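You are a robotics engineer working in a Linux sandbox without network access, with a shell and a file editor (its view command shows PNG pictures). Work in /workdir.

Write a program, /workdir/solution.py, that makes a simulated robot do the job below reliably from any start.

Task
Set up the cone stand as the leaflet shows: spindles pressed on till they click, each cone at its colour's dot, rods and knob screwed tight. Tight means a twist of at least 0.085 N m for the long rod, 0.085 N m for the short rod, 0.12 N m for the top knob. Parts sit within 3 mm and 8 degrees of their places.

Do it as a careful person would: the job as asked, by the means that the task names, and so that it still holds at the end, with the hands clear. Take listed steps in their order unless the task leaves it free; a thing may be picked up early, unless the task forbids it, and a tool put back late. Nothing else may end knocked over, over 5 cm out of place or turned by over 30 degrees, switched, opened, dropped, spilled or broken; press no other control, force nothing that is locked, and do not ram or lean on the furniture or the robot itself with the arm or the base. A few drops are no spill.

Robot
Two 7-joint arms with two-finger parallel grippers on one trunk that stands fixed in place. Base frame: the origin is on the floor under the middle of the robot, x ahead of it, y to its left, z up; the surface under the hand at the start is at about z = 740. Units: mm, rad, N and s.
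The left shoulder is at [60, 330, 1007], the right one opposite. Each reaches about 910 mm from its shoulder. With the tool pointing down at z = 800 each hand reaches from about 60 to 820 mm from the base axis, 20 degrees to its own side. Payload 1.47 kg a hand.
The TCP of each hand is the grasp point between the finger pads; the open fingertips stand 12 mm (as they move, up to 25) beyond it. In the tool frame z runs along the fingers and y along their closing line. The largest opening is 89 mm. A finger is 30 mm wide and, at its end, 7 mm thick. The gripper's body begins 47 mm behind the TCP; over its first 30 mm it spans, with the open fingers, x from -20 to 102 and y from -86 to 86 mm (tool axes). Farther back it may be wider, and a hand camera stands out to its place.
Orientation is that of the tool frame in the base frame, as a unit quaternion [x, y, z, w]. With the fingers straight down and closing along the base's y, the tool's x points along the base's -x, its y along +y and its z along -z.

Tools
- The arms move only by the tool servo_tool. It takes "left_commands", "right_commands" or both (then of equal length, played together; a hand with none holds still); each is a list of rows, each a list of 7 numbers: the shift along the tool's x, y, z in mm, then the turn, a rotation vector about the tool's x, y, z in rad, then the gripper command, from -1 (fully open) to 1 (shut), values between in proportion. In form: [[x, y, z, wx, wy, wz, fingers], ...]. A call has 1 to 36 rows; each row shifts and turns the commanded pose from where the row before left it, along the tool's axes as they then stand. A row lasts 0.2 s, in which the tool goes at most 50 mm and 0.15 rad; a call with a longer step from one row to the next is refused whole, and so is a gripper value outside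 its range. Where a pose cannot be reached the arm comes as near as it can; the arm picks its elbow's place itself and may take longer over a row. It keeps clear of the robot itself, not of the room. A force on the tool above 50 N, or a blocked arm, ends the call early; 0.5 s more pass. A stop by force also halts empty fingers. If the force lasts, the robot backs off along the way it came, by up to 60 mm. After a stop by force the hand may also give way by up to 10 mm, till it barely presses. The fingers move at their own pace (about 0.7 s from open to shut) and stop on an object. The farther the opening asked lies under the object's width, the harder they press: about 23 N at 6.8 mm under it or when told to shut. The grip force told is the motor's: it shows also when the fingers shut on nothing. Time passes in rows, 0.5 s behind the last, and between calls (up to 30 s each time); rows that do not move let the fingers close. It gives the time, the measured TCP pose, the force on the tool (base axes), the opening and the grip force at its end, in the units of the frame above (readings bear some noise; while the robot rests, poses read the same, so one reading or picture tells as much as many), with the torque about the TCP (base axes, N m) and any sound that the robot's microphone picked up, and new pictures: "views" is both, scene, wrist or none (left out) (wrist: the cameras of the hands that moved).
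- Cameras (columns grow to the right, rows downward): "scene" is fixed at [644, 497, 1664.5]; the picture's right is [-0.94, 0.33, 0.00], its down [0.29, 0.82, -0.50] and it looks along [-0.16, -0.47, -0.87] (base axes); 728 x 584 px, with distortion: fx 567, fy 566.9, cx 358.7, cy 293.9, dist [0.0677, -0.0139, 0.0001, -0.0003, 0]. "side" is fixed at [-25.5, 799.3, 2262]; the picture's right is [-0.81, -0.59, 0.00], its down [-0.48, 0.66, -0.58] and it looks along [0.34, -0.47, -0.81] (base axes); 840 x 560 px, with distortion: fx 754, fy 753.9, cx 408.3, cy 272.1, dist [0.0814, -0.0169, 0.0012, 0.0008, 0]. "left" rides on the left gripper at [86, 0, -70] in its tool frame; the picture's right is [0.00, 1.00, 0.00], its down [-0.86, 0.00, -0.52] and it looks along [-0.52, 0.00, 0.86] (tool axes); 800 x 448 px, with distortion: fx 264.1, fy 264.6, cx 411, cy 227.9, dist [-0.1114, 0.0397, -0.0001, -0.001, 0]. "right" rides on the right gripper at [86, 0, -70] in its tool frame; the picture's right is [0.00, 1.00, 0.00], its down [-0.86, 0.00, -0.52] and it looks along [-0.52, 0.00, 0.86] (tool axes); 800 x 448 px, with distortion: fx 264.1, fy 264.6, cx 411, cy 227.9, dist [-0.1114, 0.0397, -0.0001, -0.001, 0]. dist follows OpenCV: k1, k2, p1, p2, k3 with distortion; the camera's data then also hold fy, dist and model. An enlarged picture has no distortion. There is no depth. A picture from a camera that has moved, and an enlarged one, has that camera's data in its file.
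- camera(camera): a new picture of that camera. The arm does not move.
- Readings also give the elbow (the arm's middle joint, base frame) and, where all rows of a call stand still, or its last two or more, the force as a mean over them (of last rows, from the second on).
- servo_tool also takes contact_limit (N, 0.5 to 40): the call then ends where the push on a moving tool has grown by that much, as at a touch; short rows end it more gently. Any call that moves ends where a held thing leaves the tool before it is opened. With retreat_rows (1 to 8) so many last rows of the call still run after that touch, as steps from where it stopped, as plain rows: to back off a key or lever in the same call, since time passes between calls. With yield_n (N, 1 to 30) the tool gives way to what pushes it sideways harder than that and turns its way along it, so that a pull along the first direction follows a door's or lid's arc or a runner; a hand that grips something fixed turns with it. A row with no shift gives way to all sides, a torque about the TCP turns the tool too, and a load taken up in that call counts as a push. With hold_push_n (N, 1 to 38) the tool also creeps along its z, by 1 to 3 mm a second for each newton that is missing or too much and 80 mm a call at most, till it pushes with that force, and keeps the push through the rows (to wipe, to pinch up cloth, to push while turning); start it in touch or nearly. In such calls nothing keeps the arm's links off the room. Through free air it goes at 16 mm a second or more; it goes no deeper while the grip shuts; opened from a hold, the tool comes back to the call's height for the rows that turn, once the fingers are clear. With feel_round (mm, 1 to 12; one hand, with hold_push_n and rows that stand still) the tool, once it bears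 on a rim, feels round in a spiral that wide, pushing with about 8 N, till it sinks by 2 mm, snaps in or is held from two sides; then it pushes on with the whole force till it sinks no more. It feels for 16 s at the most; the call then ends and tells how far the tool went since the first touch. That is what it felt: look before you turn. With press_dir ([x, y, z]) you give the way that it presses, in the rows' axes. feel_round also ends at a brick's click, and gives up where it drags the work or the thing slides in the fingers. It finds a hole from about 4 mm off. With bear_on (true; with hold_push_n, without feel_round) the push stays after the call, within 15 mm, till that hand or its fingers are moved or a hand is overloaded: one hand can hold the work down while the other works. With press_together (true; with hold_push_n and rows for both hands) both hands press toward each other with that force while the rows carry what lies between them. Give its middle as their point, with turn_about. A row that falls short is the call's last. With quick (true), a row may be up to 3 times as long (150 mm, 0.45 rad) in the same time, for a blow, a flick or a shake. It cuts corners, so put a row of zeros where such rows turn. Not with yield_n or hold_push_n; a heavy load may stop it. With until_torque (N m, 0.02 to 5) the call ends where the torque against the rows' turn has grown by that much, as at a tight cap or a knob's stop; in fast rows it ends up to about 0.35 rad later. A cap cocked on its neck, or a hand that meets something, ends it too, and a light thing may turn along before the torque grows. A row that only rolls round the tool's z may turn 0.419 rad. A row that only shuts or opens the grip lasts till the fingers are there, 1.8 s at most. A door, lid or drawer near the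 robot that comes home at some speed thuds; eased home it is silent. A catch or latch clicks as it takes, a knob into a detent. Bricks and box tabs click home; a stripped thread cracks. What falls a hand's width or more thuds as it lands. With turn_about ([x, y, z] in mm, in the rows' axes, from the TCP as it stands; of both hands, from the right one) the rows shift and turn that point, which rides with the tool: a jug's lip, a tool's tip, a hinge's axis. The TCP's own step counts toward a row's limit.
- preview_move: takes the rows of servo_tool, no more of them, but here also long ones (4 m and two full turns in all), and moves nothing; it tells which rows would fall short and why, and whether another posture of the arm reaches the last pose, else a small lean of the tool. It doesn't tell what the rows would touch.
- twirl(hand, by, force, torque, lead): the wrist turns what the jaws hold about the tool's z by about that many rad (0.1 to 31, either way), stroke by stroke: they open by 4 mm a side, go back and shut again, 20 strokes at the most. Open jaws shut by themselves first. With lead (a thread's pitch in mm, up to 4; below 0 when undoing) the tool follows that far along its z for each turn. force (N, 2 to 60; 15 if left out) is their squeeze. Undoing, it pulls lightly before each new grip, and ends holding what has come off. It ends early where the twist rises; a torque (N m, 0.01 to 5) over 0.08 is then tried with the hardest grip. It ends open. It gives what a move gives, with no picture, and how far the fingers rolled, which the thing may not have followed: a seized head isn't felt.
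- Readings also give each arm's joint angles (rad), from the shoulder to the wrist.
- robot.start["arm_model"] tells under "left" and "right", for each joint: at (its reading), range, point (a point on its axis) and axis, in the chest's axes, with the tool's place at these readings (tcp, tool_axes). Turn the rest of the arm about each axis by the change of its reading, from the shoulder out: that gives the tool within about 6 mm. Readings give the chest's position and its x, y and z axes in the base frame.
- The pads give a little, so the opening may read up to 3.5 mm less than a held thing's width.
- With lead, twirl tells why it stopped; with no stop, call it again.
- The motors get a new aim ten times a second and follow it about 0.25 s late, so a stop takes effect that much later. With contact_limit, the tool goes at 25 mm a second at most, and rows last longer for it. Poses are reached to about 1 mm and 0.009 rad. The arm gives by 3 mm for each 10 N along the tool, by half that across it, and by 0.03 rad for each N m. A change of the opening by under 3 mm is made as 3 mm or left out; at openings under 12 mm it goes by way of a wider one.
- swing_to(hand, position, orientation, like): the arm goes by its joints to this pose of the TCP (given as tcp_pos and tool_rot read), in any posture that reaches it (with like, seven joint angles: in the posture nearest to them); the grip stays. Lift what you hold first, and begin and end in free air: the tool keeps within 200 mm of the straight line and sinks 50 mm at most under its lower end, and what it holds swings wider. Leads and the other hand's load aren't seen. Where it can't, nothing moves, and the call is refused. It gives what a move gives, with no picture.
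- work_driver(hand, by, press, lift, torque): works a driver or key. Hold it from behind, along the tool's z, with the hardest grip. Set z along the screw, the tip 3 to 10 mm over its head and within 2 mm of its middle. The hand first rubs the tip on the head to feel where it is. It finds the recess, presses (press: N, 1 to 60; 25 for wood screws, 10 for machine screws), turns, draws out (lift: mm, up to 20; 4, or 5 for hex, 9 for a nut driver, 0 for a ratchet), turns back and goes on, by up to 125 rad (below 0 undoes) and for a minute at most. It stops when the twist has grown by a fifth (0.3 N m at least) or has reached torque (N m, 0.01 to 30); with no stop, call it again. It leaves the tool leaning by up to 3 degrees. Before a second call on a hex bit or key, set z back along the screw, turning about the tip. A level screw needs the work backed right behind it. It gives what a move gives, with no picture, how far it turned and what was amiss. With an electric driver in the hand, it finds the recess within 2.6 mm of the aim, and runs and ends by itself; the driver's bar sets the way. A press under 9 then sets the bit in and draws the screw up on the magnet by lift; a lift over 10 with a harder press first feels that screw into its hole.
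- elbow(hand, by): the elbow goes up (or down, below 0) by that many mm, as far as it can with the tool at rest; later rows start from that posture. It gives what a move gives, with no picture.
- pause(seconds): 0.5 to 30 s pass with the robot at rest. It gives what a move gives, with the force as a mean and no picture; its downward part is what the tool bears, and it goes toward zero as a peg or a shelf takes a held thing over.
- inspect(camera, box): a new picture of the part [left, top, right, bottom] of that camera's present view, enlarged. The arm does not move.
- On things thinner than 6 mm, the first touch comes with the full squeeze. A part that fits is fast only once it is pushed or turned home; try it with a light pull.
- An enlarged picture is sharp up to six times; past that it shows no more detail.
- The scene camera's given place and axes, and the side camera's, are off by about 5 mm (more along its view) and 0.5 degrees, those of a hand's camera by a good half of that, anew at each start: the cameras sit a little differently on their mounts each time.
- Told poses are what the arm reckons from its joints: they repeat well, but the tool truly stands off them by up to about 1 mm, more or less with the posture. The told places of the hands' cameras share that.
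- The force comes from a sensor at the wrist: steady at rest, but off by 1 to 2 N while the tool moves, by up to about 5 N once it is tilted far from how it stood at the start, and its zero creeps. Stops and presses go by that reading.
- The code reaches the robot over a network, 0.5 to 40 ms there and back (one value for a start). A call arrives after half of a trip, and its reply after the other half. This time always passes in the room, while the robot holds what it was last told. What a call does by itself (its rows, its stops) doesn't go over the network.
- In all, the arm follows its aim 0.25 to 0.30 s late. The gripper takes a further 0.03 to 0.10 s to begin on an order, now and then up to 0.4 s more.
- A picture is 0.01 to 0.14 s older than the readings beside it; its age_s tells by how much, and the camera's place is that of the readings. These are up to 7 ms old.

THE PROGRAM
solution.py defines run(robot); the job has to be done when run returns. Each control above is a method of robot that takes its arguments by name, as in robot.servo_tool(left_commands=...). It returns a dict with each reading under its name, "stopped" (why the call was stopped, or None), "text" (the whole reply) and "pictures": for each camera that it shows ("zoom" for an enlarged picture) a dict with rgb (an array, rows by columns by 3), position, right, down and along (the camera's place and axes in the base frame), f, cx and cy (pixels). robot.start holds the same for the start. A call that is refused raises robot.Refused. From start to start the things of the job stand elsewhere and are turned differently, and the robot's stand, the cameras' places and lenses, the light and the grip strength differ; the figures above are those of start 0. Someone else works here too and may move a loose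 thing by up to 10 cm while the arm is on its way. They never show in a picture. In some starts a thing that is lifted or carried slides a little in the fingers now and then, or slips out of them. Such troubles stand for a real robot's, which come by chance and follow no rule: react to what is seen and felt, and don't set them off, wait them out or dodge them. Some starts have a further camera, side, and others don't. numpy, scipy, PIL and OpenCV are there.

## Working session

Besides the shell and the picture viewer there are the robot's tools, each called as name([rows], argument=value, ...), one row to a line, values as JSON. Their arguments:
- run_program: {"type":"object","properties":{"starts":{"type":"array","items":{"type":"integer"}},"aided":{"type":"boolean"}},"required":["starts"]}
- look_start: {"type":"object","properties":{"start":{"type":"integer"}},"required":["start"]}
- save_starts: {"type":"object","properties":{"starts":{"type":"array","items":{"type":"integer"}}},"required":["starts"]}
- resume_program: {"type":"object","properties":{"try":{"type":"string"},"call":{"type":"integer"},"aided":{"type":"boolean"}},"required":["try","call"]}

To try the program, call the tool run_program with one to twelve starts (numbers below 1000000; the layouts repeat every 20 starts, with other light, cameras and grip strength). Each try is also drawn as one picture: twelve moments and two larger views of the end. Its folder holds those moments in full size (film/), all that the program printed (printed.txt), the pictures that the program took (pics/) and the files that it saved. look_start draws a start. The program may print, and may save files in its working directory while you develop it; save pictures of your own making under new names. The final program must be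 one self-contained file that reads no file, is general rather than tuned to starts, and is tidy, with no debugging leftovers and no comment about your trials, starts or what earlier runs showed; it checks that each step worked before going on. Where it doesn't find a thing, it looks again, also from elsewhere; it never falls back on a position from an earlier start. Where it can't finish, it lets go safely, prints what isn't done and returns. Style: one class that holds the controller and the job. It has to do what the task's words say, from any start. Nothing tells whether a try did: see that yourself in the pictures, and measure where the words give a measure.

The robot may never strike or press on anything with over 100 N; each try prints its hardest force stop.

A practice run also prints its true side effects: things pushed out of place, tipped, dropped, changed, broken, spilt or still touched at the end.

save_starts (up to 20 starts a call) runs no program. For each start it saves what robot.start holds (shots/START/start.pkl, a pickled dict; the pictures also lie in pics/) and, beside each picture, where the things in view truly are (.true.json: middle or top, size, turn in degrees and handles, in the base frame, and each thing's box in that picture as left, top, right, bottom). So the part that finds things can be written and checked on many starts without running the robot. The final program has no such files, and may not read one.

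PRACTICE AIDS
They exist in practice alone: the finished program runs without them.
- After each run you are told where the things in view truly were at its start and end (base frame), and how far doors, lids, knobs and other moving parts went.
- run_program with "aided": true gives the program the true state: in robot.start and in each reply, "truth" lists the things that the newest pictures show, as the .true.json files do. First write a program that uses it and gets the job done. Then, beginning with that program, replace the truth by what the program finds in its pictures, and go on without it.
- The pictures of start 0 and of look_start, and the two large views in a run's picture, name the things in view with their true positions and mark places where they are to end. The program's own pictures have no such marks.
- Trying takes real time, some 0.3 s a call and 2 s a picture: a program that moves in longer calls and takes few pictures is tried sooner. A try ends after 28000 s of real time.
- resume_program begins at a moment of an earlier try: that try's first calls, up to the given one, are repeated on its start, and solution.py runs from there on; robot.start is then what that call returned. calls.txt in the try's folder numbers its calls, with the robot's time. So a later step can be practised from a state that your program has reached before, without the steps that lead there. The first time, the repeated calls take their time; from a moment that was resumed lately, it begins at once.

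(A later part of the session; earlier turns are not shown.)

```bash
cd /workdir; cat src/b_arm.py
```

```text
# ---------------------------------------------------------------- the arms

SIDES = {"left": 1, "right": -1}
OTHER = {"left": "right", "right": "left"}
FULL_OPENING = 88.7
FINGER_HALF = 15.0
# A finger from its tip back: half its width, its inner and outer face, and the section's start and end.
FINGER_SECTIONS = ((15, 0, 7, 0, 16), (15, 0, 13, 16, 36), (13, 3, 22, 36, 48), (13, 0, 36, 48, 72))
CRAMPED = 20  # the cost of a pose that all but touches something
CAMERA_PLACE = np.array([86.5, 0, -69.7])
CAMERA_AXES = np.array([[0, 1, 0], [-0.8549, 0, -0.5188], [-0.5188, 0, 0.8549]])
SIGHT = np.array([-np.sin(16 * DEG), 0, np.cos(16 * DEG)])
UPPER_ARM, FOREARM, WRIST_LENGTH, WRIST_OFFSET = 297.7, 351.1, 247.0, 76.0
UPPER_ARM_CRANK, FOREARM_CRANK = 10.2 * DEG, 12.7 * DEG


def shoulder(hand):
    return np.array([60.0, 330.0 * SIDES[hand], 1007.0])


def tool_down(yaw, lean=0.0):
    """Fingers down, the camera looking toward `yaw`; a lean swings the fingers that way too."""
    return turn(UP * yaw) @ turn([0, -lean, 0]) @ np.diag([-1.0, 1, -1])


def tip_length(opening):
    """How far the fingertips stand beyond the TCP."""
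    return np.sqrt(55.0 ** 2 - (opening / 2 - 8.15) ** 2) - 29.7


def neutral_frame(hand, position, z):
    """The tool's axes with the last joint about in the middle of its range."""
    out = unit((position - 150 * z - shoulder(hand)) * [1, 1, 0]) + 0.4 * UP
    x = unit(out - (out @ z) * z)
    return np.c_[x, np.cross(z, x), z]


def roll_of(hand, position, axes):
    """About how far the last joint is from its middle; the arm's own side has more room."""
    x = neutral_frame(hand, position, axes[:, 2]).T @ axes[:, 0]
    bias = SIDES[hand] * 15 * DEG
    return wrapped(bearing(x) - bias) + bias


def spare_reach(hand, position, axes):
    z = axes[:, 2]
    span = position - WRIST_LENGTH * z - shoulder(hand)
    return UPPER_ARM + FOREARM - np.hypot(span @ z, norm(span - (span @ z) * z) - WRIST_OFFSET)


def posture(hand, position, axes):
    """The joint angles that reach a pose with the elbow up."""
    side, z = SIDES[hand], axes[:, 2]
    frame = neutral_frame(hand, position, z)
    crank = frame[:, 0]
    for _ in range(3):
        wrist = position - WRIST_LENGTH * z - WRIST_OFFSET * crank - shoulder(hand)
        span, out = norm(wrist), unit(wrist * [1, 1, 0])
        at_shoulder, at_wrist = (np.arccos(min(1, max(-1, (a ** 2 + span ** 2 - b ** 2) / (2 * a * span))))
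                                 for a, b in ((UPPER_ARM, FOREARM), (FOREARM, UPPER_ARM)))
        upper, lower = np.arcsin(wrist[2] / span) + np.array([at_shoulder + UPPER_ARM_CRANK, -at_wrist - FOREARM_CRANK])
        forearm = np.cos(lower) * out + np.sin(lower) * UP
        crank = unit(forearm - (forearm @ z) * z)
    twist = np.arctan2(z[1] * out[0] - z[0] * out[1], z @ (np.sin(lower) * out - np.cos(lower) * UP))
    roll = roll_of(hand, position, axes) - np.arctan2(crank @ frame[:, 1], crank @ frame[:, 0])
    return np.array([-side * bearing(out), np.pi / 2 - upper, 0, upper - lower,
                     -side * twist, np.arccos(forearm @ z), -side * roll])


def wrist_locks(joints):
    """Whether a posture is at or past the straight wrist, where the arm has to flip."""
    return joints[5] < 0.22 or abs(joints[4]) > 2.2


def gripper_boxes(opening):
    """The gripper as boxes (low corner, high corner) in the tool frame."""
    tip, half = tip_length(opening), opening / 2
    boxes = [((-20, -38, -80), (20, 38, -47)), ((-38, -42, -250), (38, 42, -80)), ((-62, -26, -135), (-30, 26, -80))]
    for width, inner, outer, low, high in FINGER_SECTIONS:
        boxes += [((-width, half + inner, tip - high), (width, half + outer, tip - low)),
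                  ((-width, -half - outer, tip - high), (width, -half - inner, tip - low))]
    return np.array(boxes + [((30, -8, -135), (72, 8, -78)), ((70, -16, -100), (106, 16, -53))], float)


def box_corners(boxes):
    picks = np.array(np.meshgrid([0, 1], [0, 1], [0, 1])).reshape(3, -1).T
    return boxes[:, picks, np.arange(3)]


def hand_surface(position, axes, opening):
    """Points all over a gripper."""
    shares = np.array(list(product(np.linspace(0, 1, 4), np.linspace(0, 1, 4), np.linspace(0, 1, 7))))
    points = [low + shares * (high - low) for low, high in gripper_boxes(opening)]
    return position + np.vstack(points) @ axes.T


def clearance(position, axes, opening, hold, cloud):
    """How near (up to 30 mm) the gripper, and any part in it, comes to the points of a cloud."""
    boxes = gripper_boxes(opening)
    if hold is None:
        cloud = cloud[cloud[:, 2] > position[2] + (box_corners(boxes) @ axes[2]).min() - 1]
    local = (cloud - position) @ axes
    local = local[(abs(local - [20, 0, -45]) < [150, 125, 240]).all(axis=1)]
    gaps = np.maximum(np.maximum(boxes[:, 0] - local[:, None], local[:, None] - boxes[:, 1]), 0)
    room = np.sqrt((gaps ** 2).sum(axis=2).min(initial=900))
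    if hold is not None:
        room = min(room, distance_to(hold, local).min(initial=30))
        if hold.kind == "ring":
            height = (local - hold.foot) @ hold.axis
            outward = norm(local - point_on(hold, height), axis=1) - RING_RADIUS - RING_WIRE
            room = min(room, np.hypot(np.maximum(outward, 0), height).min(initial=30))
    return float(room)


def strain(hand, position, axes):
    """How awkward a pose is for an arm; infinite where it won't do."""
    spare, roll = spare_reach(hand, position, axes), abs(roll_of(hand, position, axes))
    inward = apart(position - WRIST_LENGTH * axes[:, 2], shoulder(hand))
    if spare < 4 or roll > 2.65 or inward < 150 or SIDES[hand] * position[1] < -240:
        return np.inf
    joints = posture(hand, position, axes)
    if wrist_locks(joints) or abs(joints[6]) > 2.8:
        return np.inf
    return max(0, 30 - spare) / 10 + 0.15 * roll ** 2 + max(0, 280 - inward) / 40 + 6 * max(0, 0.55 - joints[5])


def squeeze(room):
    """The cost of passing an obstacle that closely."""
    return max(0, 14 - room) / 4 + CRAMPED * (room < 2.5)


def stop_pose(hand, stop):
    """A stop on a route is a position, the fingers' direction and the wrist's roll."""
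    position, z, roll = stop
    return position, neutral_frame(hand, position, z) @ turn(UP * roll)


def stops_along(route, step):
    """Stops at most `step` apart along a route's straight legs; a radian counts as 110 mm."""
    stops = []
    for (a, a_z, a_roll), (b, b_z, b_roll) in zip(route, route[1:]):
        tilt = turn_vector(swing(a_z, b_z))
        count = int(np.ceil(max(norm(b - a), 110 * (abs(b_roll - a_roll) + norm(tilt))) / step - 0.005))
        stops += [(a + w * (b - a), turn(w * tilt) @ a_z, a_roll + w * (b_roll - a_roll))
                  for w in np.arange(1, count + 1) / max(count, 1)]
    return stops


def raised(hand, stop, height):
    """A stop lifted to some height, and drawn in toward the shoulder as far as the arm's reach demands."""
    position = np.r_[stop[0][:2], max(height, stop[0][2])]
    inward = unit((shoulder(hand) - position) * [1, 1, 0])
    for _ in range(40):
        if position[2] == stop[0][2] or spare_reach(hand, *stop_pose(hand, (position, *stop[1:]))) > 6:
            break
        position = position + 8 * inward
    return (position, *stop[1:])


def routes(hand, start, goal, lowest, detours):
    """Ways from stop to stop that cross at some height or above it, the shortest first."""
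    found = [[start, goal]] if apart(goal[0], start[0]) < 60 or min(start[0][2], goal[0][2]) >= lowest else []
    halfway = (unit(start[1] + goal[1]), (start[2] + goal[2]) / 2)
    for height in max(lowest, min(start[0][2], goal[0][2])) + np.array([0, 20, 45, 70, 100, 135, 175, 220, 280]):
        for detour in [[]] + [[raised(hand, (np.r_[spot[:2], 0], *halfway), height)] for spot in detours]:
            found.append([start, raised(hand, start, height), *detour, raised(hand, goal, height), goal])
    return sorted(found, key=lambda route: sum(norm(b[0] - a[0]) for a, b in zip(route, route[1:])))


def vantage(hand, target, eye, yaw):
    """The tool's pose that puts its camera at an eye point, or as near as it can, looking at a target."""
    outward = (eye - shoulder(hand)) * [1, 1, 0]
    eye = eye + unit(outward) * max(0, 400 - norm(outward))
    for _ in range(40):
        axes = swing(tool_down(yaw) @ SIGHT, unit(target - eye)) @ tool_down(yaw)
        position = eye - axes @ CAMERA_PLACE
        if spare_reach(hand, position, axes) > 20:
            break
        eye = eye - 15 * unit(outward)
    return position, axes


# ---------------------------------------------------------------- grasps

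# tips: how far above its foot the fingertips hold a part from its top end; width: the part's width there;
# room: the opening that clears it; cover: how much of its foot end the fingers may hide to pass it to the other hand.
GRIPS = {
    "spindle": Record(tips=32, width=8, room=24, cover=19),
    "pad": Record(tips=1.5, width=50, room=66, cover=0),
    "holder": Record(tips=16, width=29.5, room=46, cover=12),
    "long rod": Record(tips=70, width=18, room=36, cover=55),
    "short rod": Record(tips=38, width=18, room=36, cover=33),
    "cone": Record(tips=60, width=38.5, room=58, cover=42),
    "ring": Record(tips=6, width=22, room=40, cover=0),
    "knob": Record(tips=2.5, width=28, room=46, cover=6),
}
SQUAT = ("pad", "ring", "knob")
SPINS = np.arange(0, 360, 10) * DEG


def grasp(tip, axes, width, room, covered):
    """A grasp, given by where the middle of the fingertips' edge comes to be once they shut.

    `covered` is how far from its foot the fingers hide the part; infinite if the other hand can't take it over.
    """
    return Record(position=tip - axes[:, 2] * tip_length(width), axes=axes, width=width, room=room, covered=covered)


def top_grasp(thing, spin, lean, tips=0.0, narrow=0):
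    """From the part's top end, as it is fitted; the fingers may lean in their own plane for reach."""
    grip = GRIPS[thing.kind]
    axes = frame_about(thing.axis) @ tool_down(spin, lean)
    aside = 7.0 if lean and grip.tips < 8 else 0.0
    height = max(tips, grip.tips, 1.5 + (FINGER_HALF - aside) * abs(np.sin(lean)))
    tip = point_on(thing, height) - axes[:, 0] * aside * np.sign(lean)
    return grasp(tip, axes, grip.width, grip.room - narrow, np.inf)


def foot_grasp(thing, spin, lean, narrow=0):
    """From the foot end of a part that stands upside down."""
    cover, width = GRIPS[thing.kind].cover, 2 * radius_at(thing.kind, 1.0)
    axes = frame_about(-thing.axis) @ tool_down(spin, lean)
    return grasp(point_on(thing, cover), axes, width, width + 18 - narrow, cover)


def leaves_top_free(kind, cover, pitch):
    """Whether a grasp across a part leaves enough of its top end for the other hand."""
    return kind not in SQUAT and abs(pitch) < 0.3 and cover <= max(GRIPS[kind].cover, GRIPS[kind].tips - 3)


def side_grasp(thing, floor, way, pitch, rock, cover, lift, narrow=0):
    """Across a lying part, hiding it up to `cover` from its foot; None where the fingers can't get below its axis."""
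    along = way * unit(thing.axis * [1, 1, 0])
    axes = np.c_[along, np.cross(along, UP), -UP] @ turn([rock, 0, 0]) @ turn([0, pitch, 0])
    width = 2 * radius_at(thing.kind, np.linspace(max(cover - 2 * FINGER_HALF, 1), cover, 30)).max()
    centre = point_on(thing, cover - FINGER_HALF)
    nearest = point_on(thing, np.clip(cover - FINGER_HALF, 0, SHAPES[thing.kind].length))
    centre[2] = max(min(centre[2], nearest[2]), floor + width / 2)
    slant = FINGER_HALF * abs(np.sin(pitch)) + (width / 2 + 10) * abs(np.sin(rock))
    depth = min(centre[2] - floor - 1.5 - slant, 12) - lift
    if depth <= 2:
        return None
    covered = cover if leaves_top_free(thing.kind, cover, pitch) else np.inf
    return grasp(centre + axes[:, 2] * depth / -axes[2, 2], axes, width, width + 14 - narrow, covered)


def grasp_styles(thing, floor, lean):
    """The ways to take a loose part, each as a cost and a function that gives the grasp from the part's pose."""
    if thing.axis[2] > STANDING:
        tilts = [(0, lean)] + [(10 + 6 * abs(tilt), tilt) for tilt in np.array([-30, -15, 15, 30]) * DEG]
        return [(cost, partial(top_grasp, spin=spin, lean=tilt)) for (cost, tilt), spin in product(tilts, SPINS)]
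    if thing.axis[2] < -STANDING:
        return [(6 * abs(tilt), partial(foot_grasp, spin=spin, lean=tilt))
                for spin, tilt in product(SPINS, (0, -0.26, 0.26))]
    usual, tips, length = GRIPS[thing.kind].cover, GRIPS[thing.kind].tips, SHAPES[thing.kind].length
    covers = {usual - 10, usual - 6, usual, max(usual, tips - 4), length / 2 + FINGER_HALF, length + 10}
    pitches, rocks = (0, -0.25, 0.25, -0.5, 0.5, -0.75, 0.75), (0, -0.14, 0.14, -0.3, 0.3, -0.5, 0.5)

    def cost_of(pitch, rock, cover, lift):
        detour = abs(cover - usual) / 6 if leaves_top_free(thing.kind, cover, pitch) else 10 + (cover < length / 2)
        return 6 * abs(pitch) + 10 * abs(rock) + lift / 2 + detour

    return [(cost_of(pitch, rock, cover, lift),
             partial(side_grasp, floor=floor, way=way, pitch=pitch, rock=rock, cover=cover, lift=lift))
            for way, pitch, rock, cover, lift in product((1, -1), pitches, rocks, covers, (0, 2.5, 4.5, 8))
            if cover > 4]


def approach(thing, grip):
    """The direction from which the fingers come to a part."""
    return thing.axis if thing.axis[2] > STANDING else -grip.axes[:, 2]


def hover_over(thing, grip):
    """The place above a grasp from which the fingertips clear the part and the camera sees it well."""
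    way = approach(thing, grip)
    return grip.position + way / way[2] * (surface(thing)[:, 2].max() + 62 - grip.position[2])


def hold_of(thing, position, axes):
    """A part as the fingers hold it: in the tool's frame, and centred between them.

    `up` is its upright when put down; a squat part that lay is tilted then, so that it tips onto its foot.
    """
    hold = carried(thing, -axes.T @ position, axes.T)
    axis = unit(hold.axis * [1, 0, 1])
    up = axis if axis[2] < -STANDING else axes[2]
    if thing.kind in SQUAT and axis[2] >= -STANDING:
        up = unit(np.array([np.copysign(0.85, axis[0]), 0, -1]))
    return moved(hold, foot=hold.foot * [1, 0, 1], axis=axis, up=up, cover=(), shown=WHOLE)


def upright_pose(hold, foot, spin):
    """The tool's pose that stands a held part with its foot at some place."""
    axes = turn(UP * spin) @ swing(tool_down(0) @ hold.axis, UP) @ tool_down(0)
    return foot - axes @ hold.foot, axes


def sighting_pose(position, axes, height):
    """Above a pose and a little behind it, so that the camera sees past a held part."""
    return position + UP * (height + 22) - 28 * unit(axes[:, 0] * [1, 1, 0]), axes


# ---------------------------------------------------------------- the steps

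# seat: the height of a part's foot over the plate; mate: what it goes onto, and that thing's seat;
# twist (N m): the least that is accepted, and what is aimed at. Rods get more, as the knob's twist passes through them.
FITS = {
    "spindle": Record(seat=0, mate="stud", mate_seat=0, twist=None),
    "pad": Record(seat=0, mate="spindle", mate_seat=0, twist=None),
    "holder": Record(seat=12, mate="spindle", mate_seat=0, twist=None),
    "long rod": Record(seat=0, mate="centre stud", mate_seat=0, twist=(0.13, 0.18)),
    "short rod": Record(seat=95, mate="long rod", mate_seat=0, twist=(0.13, 0.18)),
    "cone": Record(seat=9, mate="holder", mate_seat=12, twist=None),
    "ring": Record(seat=157.8, mate="short rod", mate_seat=95, twist=None),
    "knob": Record(seat=175.8, mate="short rod", mate_seat=95, twist=(0.14, 0.16)),
}
AT_CORNERS = ("spindle", "pad", "holder", "cone")
SEATED = 6.0  # a part that bears on something within this height of its seat is on it


def entry_of(kind):
    """How far above its seat a part first meets what it goes onto."""
    fit = FITS[kind]
    return (SHAPES["spindle"].length if kind == "cone" else fit.mate_seat + SHAPES[fit.mate].length) - fit.seat


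# Where the left camera goes, in x and y from the plate's middle; the right one mirrors this.
# For calibration: the eye and the tool's yaw in degrees. For a survey: the spot looked at, and the eye.
CALIBRATION_EYES = ((-170, 0, 20), (-20, 20, 50), (-30, -140, 90), (70, 0, 180), (-80, 40, 180), (-30, 150, 270))
SURVEY_STATIONS = ((170, 130, 70, 130), (170, 340, 70, 340), (40, 360, 40, 360), (40, 150, 40, 150),
                   (-90, 130, -70, 130), (-90, 340, -70, 340), (-220, 360, -170, 360), (-220, 150, -170, 150))
FURTHER_STATIONS = ((0, 0, -60, 50), (0, 0, 60, 50), (-170, -10, -130, 20), (290, 250, 100, 240), (250, 470, 70, 370))


class Mishap(Exception):
    """A step went wrong in a way that a fresh look may put right."""
```

```bash
cd /workdir; cat src/c_base.py
```

```text
class ConeStand:
    """The controller and the job."""

    def __init__(self, robot):
        self.robot = robot
        self.now = dict(robot.start)
        self.lens = {hand: robot.start["pictures"][hand] for hand in SIDES}
        self.fix = {hand: np.zeros(6) for hand in SIDES}
        self.white = {hand: np.full(3, 220.0) for hand in SIDES}
        self.jaws = {hand: -1.0 for hand in SIDES}
        self.aim = {hand: self.pose(hand) for hand in SIDES}
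        self.holds = {hand: None for hand in SIDES}
        self.world = Record(plate=part("plate", [560, 0, 740 + PLATE_THICK], yaw=0.0),
                            trays=[], walls=[], easel=np.zeros((0, 3)), pegs=[], loose=[], mistaken=[], blocked=[])
        self.steps = []
        self.clicked = False

    # ------------------------------------------------------------ moving

    def call(self, tool, **arguments):
        reply = getattr(self.robot, tool)(**arguments)
        self.now.update(reply)
        self.clicked |= any(line.startswith("heard") and "snap" in line for line in reply["text"].splitlines())
        return reply

    def pose(self, hand):
        axes = Rotation.from_quat(self.now[hand + "_tool_rot"]).as_matrix()
        return np.array(self.now[hand + "_tcp_pos"], float), axes

    def opening(self, hand):
        return self.now[hand + "_opening"]

    def roll(self, hand):
        return -SIDES[hand] * self.now[hand + "_joint angles"][6]

    def in_hand(self, hand):
        return carried(self.holds[hand], *self.pose(hand))

    def check_holds(self):
        for hand, hold in self.holds.items():
            if hold and self.opening(hand) < max(FULL_OPENING * (1 - self.jaws[hand]) / 2 + 1, 0.4 * hold.width):
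                self.holds[hand] = None
                raise Mishap(f"the {hold.kind} slipped out of the fingers")

    def still(self, hand, count):
        return [[0.0] * 6 + [self.jaws[hand]] for _ in range(count)]

    def servo(self, hand, rows, **options):
        for first in range(0, len(rows), 36):
            batch = rows[first:first + 36]
            reply = self.call("servo_tool", views="none", **{hand + "_commands": batch}, **options)
            self.follow_aim(hand, batch, bool(reply["stopped"]) or "hold_push_n" in options)
            self.check_holds()
            if reply["stopped"]:
                break
        return reply

    def follow_aim(self, hand, rows, broken_off):
        """Keeps track of the commanded pose, which the tool only follows to within its joints' play."""
        position, axes = self.aim[hand]
        path = [(position, axes)]
        for row in rows:
            position, axes = position + axes @ row[:3], axes @ turn(row[3:6])
            path.append((position, axes))
        told, told_axes = self.pose(hand)
        if broken_off:
            position, axes = min(path, key=lambda p: norm(p[0] - told) + 200 * norm(p[1] - told_axes))
            way = path[-1][0] - path[0][0]
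            way = unit(way) if norm(way) > 0.1 else axes[:, 2]
            position = position + way * (way @ (told - position))
        off, off_turn = told - position, turn_vector(told_axes @ axes.T)
        share = 0.3 if norm(path[-1][0] - path[0][0]) > 25 else 0.0
        self.aim[hand] = (position + off * (1 if norm(off) > 3 else share),
                          turn(off_turn * (1 if norm(off_turn) > 0.02 else share / 3)) @ axes)

    def move(self, hand, position, axes=None, step=30.0, **options):
        """A short, straight move."""
        start, start_axes = self.aim[hand]
        shift = start_axes.T @ (position - start)
        rotation = np.zeros(3) if axes is None else turn_vector(start_axes.T @ axes)
        count = int(max(norm(shift) / step, norm(rotation) / 0.14)) + 1
        steps = [np.r_[shift @ turn(rotation * i / count), rotation] / count for i in range(count)]
        return self.servo(hand, [[*row.tolist(), self.jaws[hand]] for row in steps], **options)

    def shift(self, hand, by, **options):
        return self.move(hand, self.aim[hand][0] + by, **options)

    def move_exactly(self, hand, position, axes):
        self.move(hand, position, axes)
        for _ in range(2):
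            told, told_axes = self.pose(hand)
            if norm(position - told) > 0.25 or norm(axes - told_axes) > 0.006:
                self.shift(hand, position - told, axes=axes @ told_axes.T @ self.aim[hand][1])

    def feel_along(self, hand, goal, enough, limit=4):
        """Goes gently straight toward a goal till it meets something. Gives whether it got within some distance of it.

        A stop farther off is tried again, as the force reading wavers while the tool moves.
        """
        way = unit(goal - self.pose(hand)[0])
        for _ in range(3):
            reply = self.shift(hand, way * (way @ (goal - self.pose(hand)[0])), step=4, contact_limit=limit)
            if not reply["stopped"] or way @ (goal - self.pose(hand)[0]) <= enough:
                return True
        return False

    def lift(self, hand, height):
        """Lifts the held part with a light pull. Gives whether it came free."""
        return self.feel_along(hand, self.pose(hand)[0] + UP * height, 3, limit=6)

    def swing_arm(self, hand, stop):
        """A move by the joints that keeps the elbow up."""
        position, axes = stop_pose(hand, stop)
        like, roll = posture(hand, position, axes), -SIDES[hand] * stop[2]
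        if wrist_locks(like):
            like[4:] = 0, 0, roll
        else:
            like[6] = np.clip(roll + wrapped(like[6] - roll), -3, 3)
        try:
            self.call("swing_to", hand=hand, position=position.tolist(), like=like.tolist(),
                      orientation=Rotation.from_matrix(axes).as_quat().tolist())
            self.aim[hand] = self.pose(hand)
            self.check_holds()
        except self.robot.Refused:
            self.move(hand, position, axes)

    def obstacles(self, hand=None, but=None):
        """Points on all that a hand might run into; on the other hand too if it's said which one moves."""
        world, plate = self.world, self.world.plate
        clouds = [surface(thing) for thing in world.loose + world.pegs + parts_on(plate) if thing is not but]
        clouds += [rim_of(tray, margin, 80)[0] for tray in world.trays for margin in (0, RIM_WIDTH)]
        clouds += [on_plate(plate, np.vstack([grid(PLATE_HALF, 9), CORNERS * STUD_OFFSET + 8 * UP, 10 * UP]))]
        clouds += [hand_surface(*self.pose(OTHER[hand]), self.opening(OTHER[hand]))] if hand else []
        return np.vstack(clouds + [world.easel])

    def plan_route(self, hand, position, axes):
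        """The shortest way to a pose that keeps clear of everything, and by how much it falls short of that, if at all.

        A load is carried low. An empty hand crosses over all loose things nearby, as they may have been moved.
        """
        here, here_axes = self.pose(hand)
        cloud, hold, opening = self.obstacles(hand), self.holds[hand], self.opening(hand)
        start = (here, here_axes[:, 2], self.roll(hand) + wrapped(roll_of(hand, here, here_axes) - self.roll(hand)))
        goal = (position, axes[:, 2], roll_of(hand, position, axes))
        ends = [(stop[0], clearance(*stop_pose(hand, stop), opening, hold, cloud) - 1) for stop in (start, goal)]

        def shortfall(stop):
            pose = stop_pose(hand, stop)
            needed = min(16, *(room + 0.15 * norm(stop[0] - end) for end, room in ends))
            return max(needed - clearance(*pose, opening, hold, cloud), -spare_reach(hand, *pose) - 3)

        line, centre = np.linspace(here, position, 12), self.world.plate.foot
        tops = [surface(thing)[:, 2].max() for thing in self.world.loose
                if not hold and apart(line, thing.foot).min() < 190]
        lowest = max(tops + [centre[2]]) + 17 + max(30, hold.foot[2] if hold else 0)
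        detours = [centre + 150 * heading(a * DEG) for a in (90, 135, 180, 225, 270)]
        detours.append((here + position) / 2 - [130, 0, 0])
        best = (None, np.inf)
        for route in routes(hand, start, goal, lowest, detours):
            worst = 0.0
            for stop in stops_along(route, 14):
                worst = max(worst, shortfall(stop))
                if worst >= best[1]:
                    break
            best = min(best, (route, worst), key=lambda option: option[1])
            if worst == 0:
                break
        return best

    def travel(self, hand, position, axes):
        route, shortfall = self.plan_route(hand, position, axes)
        if shortfall > 13:
            raise Mishap("there's no clear way for the arm")
        for stop in stops_along(route, 150):
            self.swing_arm(hand, stop)
        self.call("pause", seconds=0.5)
        self.aim[hand] = self.pose(hand)
        if norm(self.pose(hand)[0] - position) > 10:
            raise Mishap("the arm didn't get where it was sent")

    def park(self, hand):
        place = np.array([400.0, 370.0 * SIDES[hand], 1060.0])
        if norm(self.pose(hand)[0] - place) > 10:
            self.travel(hand, place, tool_down(np.pi))

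    def set_jaws(self, hand, opening):
        self.jaws[hand] = float(np.clip(1 - 2 * opening / FULL_OPENING, -1, 1))
        self.servo(hand, self.still(hand, 1))

    def let_go(self, hand, opening):
        self.holds[hand] = None
        self.set_jaws(hand, opening)

    # ------------------------------------------------------------ looking

    def look(self, hand, points, margin=12):
        """An enlarged picture of some points, from where the hand now is."""
        position, axes = self.pose(hand)
        lens = self.lens[hand]
        size = np.array(lens["rgb"].shape[1::-1])
        q = ((np.reshape(points, (-1, 3)) - position) @ axes - CAMERA_PLACE) @ CAMERA_AXES.T
        flat = np.clip(q[:, :2] / np.maximum(q[:, 2:], 1), -1.5, 1.5)
        square = (flat ** 2).sum(axis=1, keepdims=True)
        distortion = 1 + lens["dist"][0] * square + lens["dist"][1] * square ** 2
        pixels = flat * distortion * lens["f"] + [lens["cx"], lens["cy"]]
        half = size / 2 * np.clip(((np.ptp(pixels, axis=0) + 2 * margin) / size).max(), 1 / 5.5, 1)
        centre = np.clip((pixels.min(axis=0) + pixels.max(axis=0)) / 2, half, size - half)
        return self.enlarge(hand, np.r_[centre - half, centre + half])

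    def enlarge(self, hand, box):
        reply = self.call("inspect", camera=hand, box=[float(edge) for edge in box])
        return self.view_of(hand, reply["pictures"]["zoom"], self.opening(hand), self.fix[hand])

    def view_of(self, hand, picture, opening, fix):
        """A hand camera's picture, with the tool's pose and the pixels that its own gripper covers."""
        view = make_view(picture, fix)
        view.white = self.white[hand]
        camera_axes = np.c_[picture["right"], picture["down"], picture["along"]]
        view.axes = Rotation.from_matrix(camera_axes @ CAMERA_AXES).as_matrix()
        view.position = picture["position"] - view.axes @ CAMERA_PLACE
        for corners in box_corners(gripper_boxes(opening)[np.r_[0, 3:11]]):
            blot_out(view, view.position + corners @ view.axes.T)
        return view
```

```bash
cd /workdir; sed -n 1,330p src/d_job.py
```

```text
    def look_at(self, hand, thing, margin=10):
        return self.look(hand, (surface(thing)[:, None] + margin * CORNERS).reshape(-1, 3), 0)

    def go_to_see(self, hand, target, eye, yaw=np.pi):
        """Takes a hand's camera to an eye point, or higher where something is in the way."""
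        self.park(OTHER[hand])
        cloud = self.obstacles(hand)
        poses = [vantage(hand, target, eye + UP * lift, yaw) for lift in range(0, 160, 20)]
        clear = (pose for pose in poses if clearance(*pose, self.opening(hand), self.holds[hand], cloud) > 20)
        self.travel(hand, *next(clear, poses[-1]))

    def wide_view(self, hand):
        """The part of the camera's picture that the fingers leave free."""
        rows, columns = self.lens[hand]["rgb"].shape[:2]
        left = np.clip(self.lens[hand]["cx"] - 0.306 * columns, 0, 0.388 * columns)
        return self.enlarge(hand, [left, 0, left + 0.612 * columns, 0.612 * rows])

    def find_plate(self, hand):
        """Looks for the plate from above where it was, then from further places."""
        plate = self.world.plate
        for dx, dy in ((0, 0), (-90, 130), (-90, -130), (60, 0)):
            target = plate.foot + [dx, dy, 0]
            self.go_to_see(hand, target, target + [-20, 40 * SIDES[hand], 375])
            view = self.wide_view(hand)
            found = search_plate(view, plate, 260, np.arange(-45, 45, 5) * DEG)
            if found.score > 0.7:
                ray = found.foot - view.eye
                found = moved(found, foot=found.foot + ray / ray[2] * (plate.foot[2] - found.foot[2]))
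                self.world.plate = refine([view], found, slack=(3, 3, 0.01), lean=0.001)
                return
        raise Mishap("the plate isn't in sight")

    def calibrate(self, hand):
        """Finds how a hand's camera sits on its mount from views of the plate. Gives those views."""
        side = SIDES[hand]
        for _ in range(3):
            centre, views = self.world.plate.foot, []
            for dx, dy, yaw in CALIBRATION_EYES:
                self.go_to_see(hand, centre, centre + [dx, dy * side, 240], yaw * side * DEG)
                views.append(self.look(hand, centre + 100 * CORNERS, 0))
            fix, plate, misfit = mounting_error(views, self.world.plate)
            if misfit < 0.7:
                views = [self.view_of(hand, view.picture, self.opening(hand), fix) for view in views]
                whites = [colour_at(view, on_plate(plate, grid(60, 15))) for view in views]
                self.white[hand] = np.median([white for white in whites if white is not None], axis=0)
                self.fix[hand], self.world.plate = fix, plate
                return [moved(view, white=self.white[hand]) for view in views]
            self.find_plate(hand)
        raise Mishap(f"the {hand} camera can't be calibrated")

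    def dot_colours(self, views):
        """The colour of the dot at each of the plate's corners."""
        seen = [[colour_name(200 * shade(view, rgb)) for view in views
                 if (rgb := colour_at(view, place + circle(4, 8)[0])) is not None]
                for place in on_plate(self.world.plate, CORNERS * DOT_OFFSET)]
        return max(permutations(COLOURS), key=lambda order: sum(names.count(name) for names, name in zip(seen, order)))

    def survey(self, lost=None, resting=None):
        """Looks over the whole table and notes the trays, the leaflet and every loose part.

        `lost` is a kind of part that may have fallen, and `resting` one part that is known already.
        """
        world, centre, views = self.world, self.world.plate.foot, []
        for hand, side in SIDES.items():
            for x, y, eye_x, eye_y in SURVEY_STATIONS + (FURTHER_STATIONS if lost else ()):
                self.go_to_see(hand, centre + [x, y * side, -10], centre + [eye_x, eye_y * side, 320])
                views.append(self.wide_view(hand))
        for view, thing in product(views, parts_on(world.plate)):
            if SHAPES[thing.kind].length > 60:
                blot_out(view, surface(thing))
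        world.trays, world.walls = find_trays_and_leaflet(views, world.plate)
        easels = [easel_points(wall, centre[2] - PLATE_THICK) for wall in world.walls]
        world.easel = np.vstack([np.zeros((0, 3))] + easels)
        wanted = {kind: sum(step.kind == kind for step in self.to_do()) for kind in SURE}
        world.loose = find_parts(views, world, [resting] if resting else [], wanted, lost)

    def seated(self, step, seat):
        """A step's part as it should sit, with the fitted parts that may hide it."""
        cover = [thing for thing in parts_on(self.world.plate)
                 if thing.kind != "pad" and 20 < apart(thing.foot, seat) < 80]
        return part(step.kind, seat, colour=step.colour, cover=cover)

    def find_on_seat(self, step):
        """A step's part if it is on its seat or part of the way down onto it, else None."""
        thing, entry, views = self.seated(step, self.seat_of(step)), entry_of(step.kind), []
        hand = "left" if thing.foot[1] > 0 else "right"
        for dy in (-45, 45):
            self.go_to_see(hand, middle(thing), point_on(thing, SHAPES[step.kind].length + 190) + [-50, dy, 0])
            views.append(self.look(hand, stacked(surface(thing), (0, entry)), 25))
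        seen = settle(views, best_fit(views, [thing], stacked(grid(4, 1), np.arange(0, entry + 2, 2)), 1.0), 1.5)
        return seen if seen.score > SURE[step.kind] - 0.1 and seen.colour == step.colour else None

    # ------------------------------------------------------------ planning

    def to_do(self):
        return [step for step in self.steps if step.name not in [done.name for done in self.world.plate.parts]]

    def seat_of(self, step):
        return on_plate(self.world.plate, step.foot)

    def turn_to_place(self, step, spoke):
        """The least turn about the upright that lays the ring's spokes as the leaflet shows them; 0 for other parts."""
        return wrapped(self.world.plate.yaw + bearing(step.spoke) - bearing(spoke), THIRD) if spoke.any() else 0.0

    def plan_seating(self, hand, hold, step):
        """The cost of the best way to hold a part over its seat, and the tool's spin about the upright for that."""
        cloud, seat, entry = self.obstacles(), self.seat_of(step), entry_of(step.kind)
        spins = SPINS
        if hold.spoke.any():
            spins = self.turn_to_place(step, upright_pose(hold, seat, 0)[1] @ hold.spoke) + np.arange(3) * THIRD

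        def cost(spin):
            pose = upright_pose(hold, seat, spin)
            sighting = sighting_pose(*pose, entry)
            effort = max(strain(hand, *stop) for stop in (pose, (pose[0] + UP * (entry + 14), pose[1]), sighting))
            if effort == np.inf:
                return effort
            return (effort + squeeze(clearance(*pose, GRIPS[step.kind].room, None, cloud))
                    + squeeze(clearance(*sighting, GRIPS[step.kind].width, hold, cloud) - 4))

        return min((cost(spin), spin) for spin in spins)

    def plan_pick(self, hand, thing, lean):
        """The cost of the best grasp of a loose part, and a function that gives that grasp from the part's pose."""
        world, cloud = self.world, self.obstacles(but=thing)
        cloud = cloud[apart(cloud, thing.foot) < 330]
        floor = float(floor_at(world, point_on(thing, np.array([0, 10.0]))).min())
        best = (np.inf, None)
        for cost, style in sorted(grasp_styles(thing, floor, lean), key=lambda option: option[0]):
            grip = style(thing) if cost < best[0] else None
            if grip is None or strain(hand, grip.position, grip.axes) == np.inf:
                continue
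            position, axes, hover = grip.position, grip.axes, hover_over(thing, grip)
            cost += max(strain(hand, position, axes), strain(hand, hover, axes))
            cost += CRAMPED * (hand_surface(position, axes, grip.width)[:, 2].min() < floor - 0.5)
            cost += sum(8 for other in world.blocked
                        if norm(other.position - position) < 8 and abs(other.axes[:, 1] @ axes[:, 1]) > 0.85)
            if cost >= best[0] or clearance(position, axes, grip.room, None, world.easel) <= 4:
                continue
            for narrow in (0, 8):
                opening = grip.room - narrow
                room = min(clearance(position, axes, gap, None, cloud) for gap in (opening, grip.width))
                if cost + narrow / 4 + squeeze(room) >= best[0]:
                    continue
                above = min(clearance(hover + UP * height, axes, opening, None, cloud) for height in range(0, 150, 25))
                total = cost + narrow / 4 + squeeze(min(room, above - 2)) + 12 * (room < 0.5)
                if above > 3 and total < best[0]:
                    best = (total, partial(style, narrow=narrow))
        return best

    def plan_fetch(self, step):
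        """Which hand takes which part, and how. A part that doesn't stand goes by way of the other hand."""
        things = [thing for thing in self.world.loose if (thing.kind, thing.colour) == (step.kind, step.colour)]
        things = [thing for thing in things if apart(thing.foot, self.seat_of(step)) < 10] or things
        if not things:
            self.world.mistaken.clear()
            raise Mishap(f"no {step.name} is in sight")
        sample_part, plans, picks = part(step.kind, np.zeros(3)), [], {}
        for hand, lean in product(SIDES, np.arange(0, -31, -10) * DEG):
            grip = top_grasp(sample_part, 0, lean)
            hold = hold_of(sample_part, grip.position, grip.axes)
            seating = self.plan_seating(hand, hold, step)[0] if lean == 0 or step.kind in AT_CORNERS else np.inf
            for number, thing in enumerate(things):
                stands = thing.axis[2] > STANDING
                picker, key = (hand, (hand, number, lean)) if stands else (OTHER[hand], (hand, number))
                if key not in picks:
                    picks[key] = self.plan_pick(picker, thing, lean)
                doubt = 30 * max(0, SURE[step.kind] - thing.score)
                in_the_way = within(moved(self.world.plate, half=PLATE_HALF), middle(thing))
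                cost = picks[key][0] + min(seating, 40) - 7 * lean + doubt + (not stands) - 15 * in_the_way
                plans.append(Record(cost=cost, hand=hand, picker=picker, thing=thing, style=picks[key][1], lean=lean,
                                    cramped=picks[key][0] >= CRAMPED))
        return min(plans, key=lambda plan: plan.cost)

    def blocker_of(self, thing):
        """The part that is most in the way of the fingers at another one, and that lifts off; None if there's none."""
        points = surface(thing)
        gaps = [(distance_to(other, points).min(), other) for other in self.world.loose if other is not thing]
        for other in parts_on(self.world.plate):
            if other.kind == "cone":
                gaps.append((distance_to(other, points).min(), other))
            elif other.kind == "ring":
                gaps.append((apart(points, other.foot).min() - 2 * RING_RADIUS, other))
        return min(gaps + [(45, None)], key=lambda option: option[0])[1]

    def can_seat(self, hand, step):
        """Whether a part is held so that it can be fitted; a part for the middle has to be straight in the hand."""
        hold = self.holds[hand]
        held_well = angle(hold.axis, -UP) < (35 if step.kind in AT_CORNERS else 4) * DEG
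        return held_well and self.plan_seating(hand, hold, step)[0] < 40

    def plan_handover(self, giver, lean):
        """The giver's pose that offers its part, top end first, and a function that gives the other hand's grasp."""
        taker, hold = OTHER[giver], self.holds[giver]
        cloud, tips = self.obstacles(), hold.covered + 3
        options = []
        for height, rise in product((930, 1000, 1070), (45 * DEG, 20 * DEG, 0)):
            axis = np.array([0, SIDES[taker] * np.cos(rise), np.sin(rise)])
            thing = part(hold.kind, [430, 0, height] - axis * 10, axis)
            styles = [partial(top_grasp, spin=spin, lean=lean, tips=tips) for spin in SPINS[::3]]
            grips = [(style(thing), style) for style in styles]
            takes = [(strain(taker, grip.position, grip.axes), grip, style) for grip, style in grips]
            takes = [(effort + squeeze(clearance(grip.position, grip.axes, grip.room, None, cloud) - 16), grip, style)
                     for effort, grip, style in takes if effort < np.inf]
            for spin in SPINS[::3]:
                axes = frame_about(axis) @ turn(UP * spin) @ frame_about(hold.axis).T
                position = thing.foot - axes @ hold.foot
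                effort = strain(giver, position, axes) + 4 * (axes[2, 2] + 1) + 4 * (1 - axis[2]) + (height - 930) / 200
                if effort == np.inf or axes[2, 2] > 0.1 or axes[1, 2] * SIDES[giver] > -0.2:
                    continue
                effort += squeeze(clearance(position, axes, hold.width, hold, cloud) - 16)
                body = hand_surface(position, axes, hold.width + 16)
                options += [(effort + more + 3 * abs(axes[:, 1] @ grip.axes[:, 1])
                             + squeeze(clearance(grip.position, grip.axes, grip.room, None, body)),
                             (position, axes), style) for more, grip, style in takes]
        if not options:
            raise Mishap(f"the {hold.kind} can't be passed on")
        return min(options, key=lambda option: option[0])[1:]

    # ------------------------------------------------------------ taking and putting down

    def close_on(self, hand, thing, grip, away):
        """Goes in along a direction to a grasp, shuts the fingers and checks that they hold the part."""
        gap = (self.pose(hand)[0] - grip.position) @ away
        self.move_exactly(hand, grip.position + away * gap, grip.axes)
        if not self.feel_along(hand, self.pose(hand)[0] - away * gap, 3, limit=5):
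            self.shift(hand, away * gap)
            self.world.blocked.append(grip)
            raise Mishap(f"the fingers met something beside the {thing.kind}")
        position, axes = self.pose(hand)
        self.set_jaws(hand, grip.width - 4.5 if thing.kind == "pad" else 0)
        position = position + away * (away @ (self.pose(hand)[0] - position))
        if not -3.5 < self.opening(hand) - grip.width < 3:
            self.set_jaws(hand, grip.room)
            self.shift(hand, away * gap)
            raise Mishap(f"the fingers missed the {thing.kind}")
        self.holds[hand] = moved(hold_of(thing, position, axes), width=self.opening(hand), covered=grip.covered)

    def sight_part(self, hand, thing, play, hinge=None):
        """A part's pose from close by; from a second place too where its height isn't sure."""
        views = [self.look_at(hand, thing)]
        if play:
            (position, axes), opening, cloud = self.pose(hand), self.opening(hand), self.obstacles(hand)

            def room(shift):
                way = [clearance(position + share * shift, axes, opening, None, cloud) for share in (0.3, 0.6, 1)]
                return min(12, spare_reach(hand, position + shift, axes), *way)

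            shifts = [0, 60, -25], [0, -60, -25], [0, 35, -35], [0, -35, -35], [50, 0, -25], [-40, 0, -25]
            self.shift(hand, max([axes @ shift for shift in shifts] + [50 * UP], key=room))
            views.append(self.look_at(hand, thing))
            self.move(hand, position)
        return settle(views, thing, play, hinge)

    def pick(self, hand, thing, style, lean):
        """Looks closely at a loose part and shuts the fingers on it; the grasp of a tilted part is planned anew."""
        if style is None:
            raise Mishap(f"the {thing.kind} is out of reach")
        world, grip = self.world, style(thing)
        self.park(OTHER[hand])
        self.set_jaws(hand, grip.room)
        self.travel(hand, hover_over(thing, grip), grip.axes)
        seen = self.sight_part(hand, thing, height_play(world, thing))
        if seen.score < SURE[thing.kind] - 0.1:
            seen = max(seen, self.sight_part(hand, moved(thing, play=6.0), 6.0), key=lambda fit: fit.score)
        if seen.score < SURE[thing.kind] - 0.2 or seen.colour != thing.colour:
            world.mistaken.append(thing)
            raise Mishap(f"the {thing.kind} isn't where it was")
        world.loose = [seen if other is thing else other for other in world.loose]
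        if min(abs(seen.axis[2]), abs(thing.axis[2])) < PLUMB:
            cost, style = self.plan_pick(hand, seen, lean)
            if cost == np.inf:
                raise Mishap(f"the {thing.kind} can't be gripped where it lies")
            grip = style(seen)
            self.set_jaws(hand, grip.room)
            self.travel(hand, hover_over(seen, grip), grip.axes)
        self.close_on(hand, seen, style(seen), approach(seen, style(seen)))
        world.loose = [other for other in world.loose if other is not seen]
        if "rod" in seen.kind and seen.axis[2] > STANDING and floor_at(world, seen.foot) < world.plate.foot[2]:
            world.pegs.append(part("stud", seen.foot))

    def hand_over(self, giver, lean):
        taker = OTHER[giver]
        pose, style = self.plan_handover(giver, lean)
        self.travel(giver, *pose)
        thing = self.in_hand(giver)
        grip = style(thing)
        self.set_jaws(taker, grip.room)
        standoff = SHAPES[thing.kind].length - GRIPS[thing.kind].tips + 35
        self.travel(taker, grip.position + thing.axis * standoff, grip.axes)
        thing, hinge = moved(thing, shown=(thing.covered, np.inf)), self.pose(giver)[1][:, 1]
        seen = self.sight_part(taker, thing, 2.0, hinge)
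        if seen.score < 0.5:
            seen = max(seen, self.sight_part(taker, thing, 8.0, hinge), key=lambda fit: fit.score)
        self.close_on(taker, seen, style(seen), seen.axis)
        self.let_go(giver, self.opening(giver) + 16)
        self.shift(giver, -70 * self.pose(giver)[1][:, 2])

    def plan_put_down(self, hand):
        """The tool's pose that sets its part on a free spot between or on the trays."""
        world, hold, cloud = self.world, self.holds[hand], self.obstacles()
        outlines = [on_plate(world.plate, CORNERS * PLATE_HALF)] + [rim_of(tray, 0, 9)[0] for tray in world.trays]
        known = cv2.convexHull(np.float32(np.vstack(outlines)[:, :2]))
        body = surface(hold) - middle(hold)
        radius = norm(np.cross(body, hold.up), axis=1).max()
        level = moved(hold, foot=middle(hold) + hold.up * (body @ hold.up).min(), axis=hold.up)
        options = []
        for spot in world.plate.foot + grid(360, 20):
            spot[2] = floor_at(world, spot)
            room = apart(cloud[cloud[:, 2] < spot[2] + 120], spot).min() - radius
            if inside(known, spot) > 45 and room > 12:
                off_the_trays = spot[2] < world.plate.foot[2] - PLATE_THICK + 1
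                cost = apart(spot, [450, 0, 0]) / 60 - min(room, 45) / 15 + 1.5 * off_the_trays
                poses = [upright_pose(level, spot, spin) for spin in SPINS[::4]]
                options += [(cost + strain(hand, pose[0] + 30 * UP, pose[1]), pose) for pose in poses]
        options = [(cost + squeeze(clearance(*pose, hold.width + 16, None, cloud)), pose)
                   for cost, pose in sorted(options, key=lambda option: option[0])[:60] if cost < np.inf]
        if not options:
            raise Mishap(f"there's no room to put the {hold.kind} down")
        return min(options, key=lambda option: option[0])[1]

    def put_down(self, hand):
        """Sets the held part down: standing if it's held from its top, else about as it lay."""
        position, axes = self.plan_put_down(hand)
        self.park(OTHER[hand])
        self.travel(hand, position + 30 * UP, axes)
        self.feel_along(hand, position - 22 * UP, 25)
        thing, overrun = self.in_hand(hand), position[2] - self.pose(hand)[0][2]
        self.world.loose.append(moved(thing, foot=thing.foot + UP * overrun, score=1.0, play=0.0))
```

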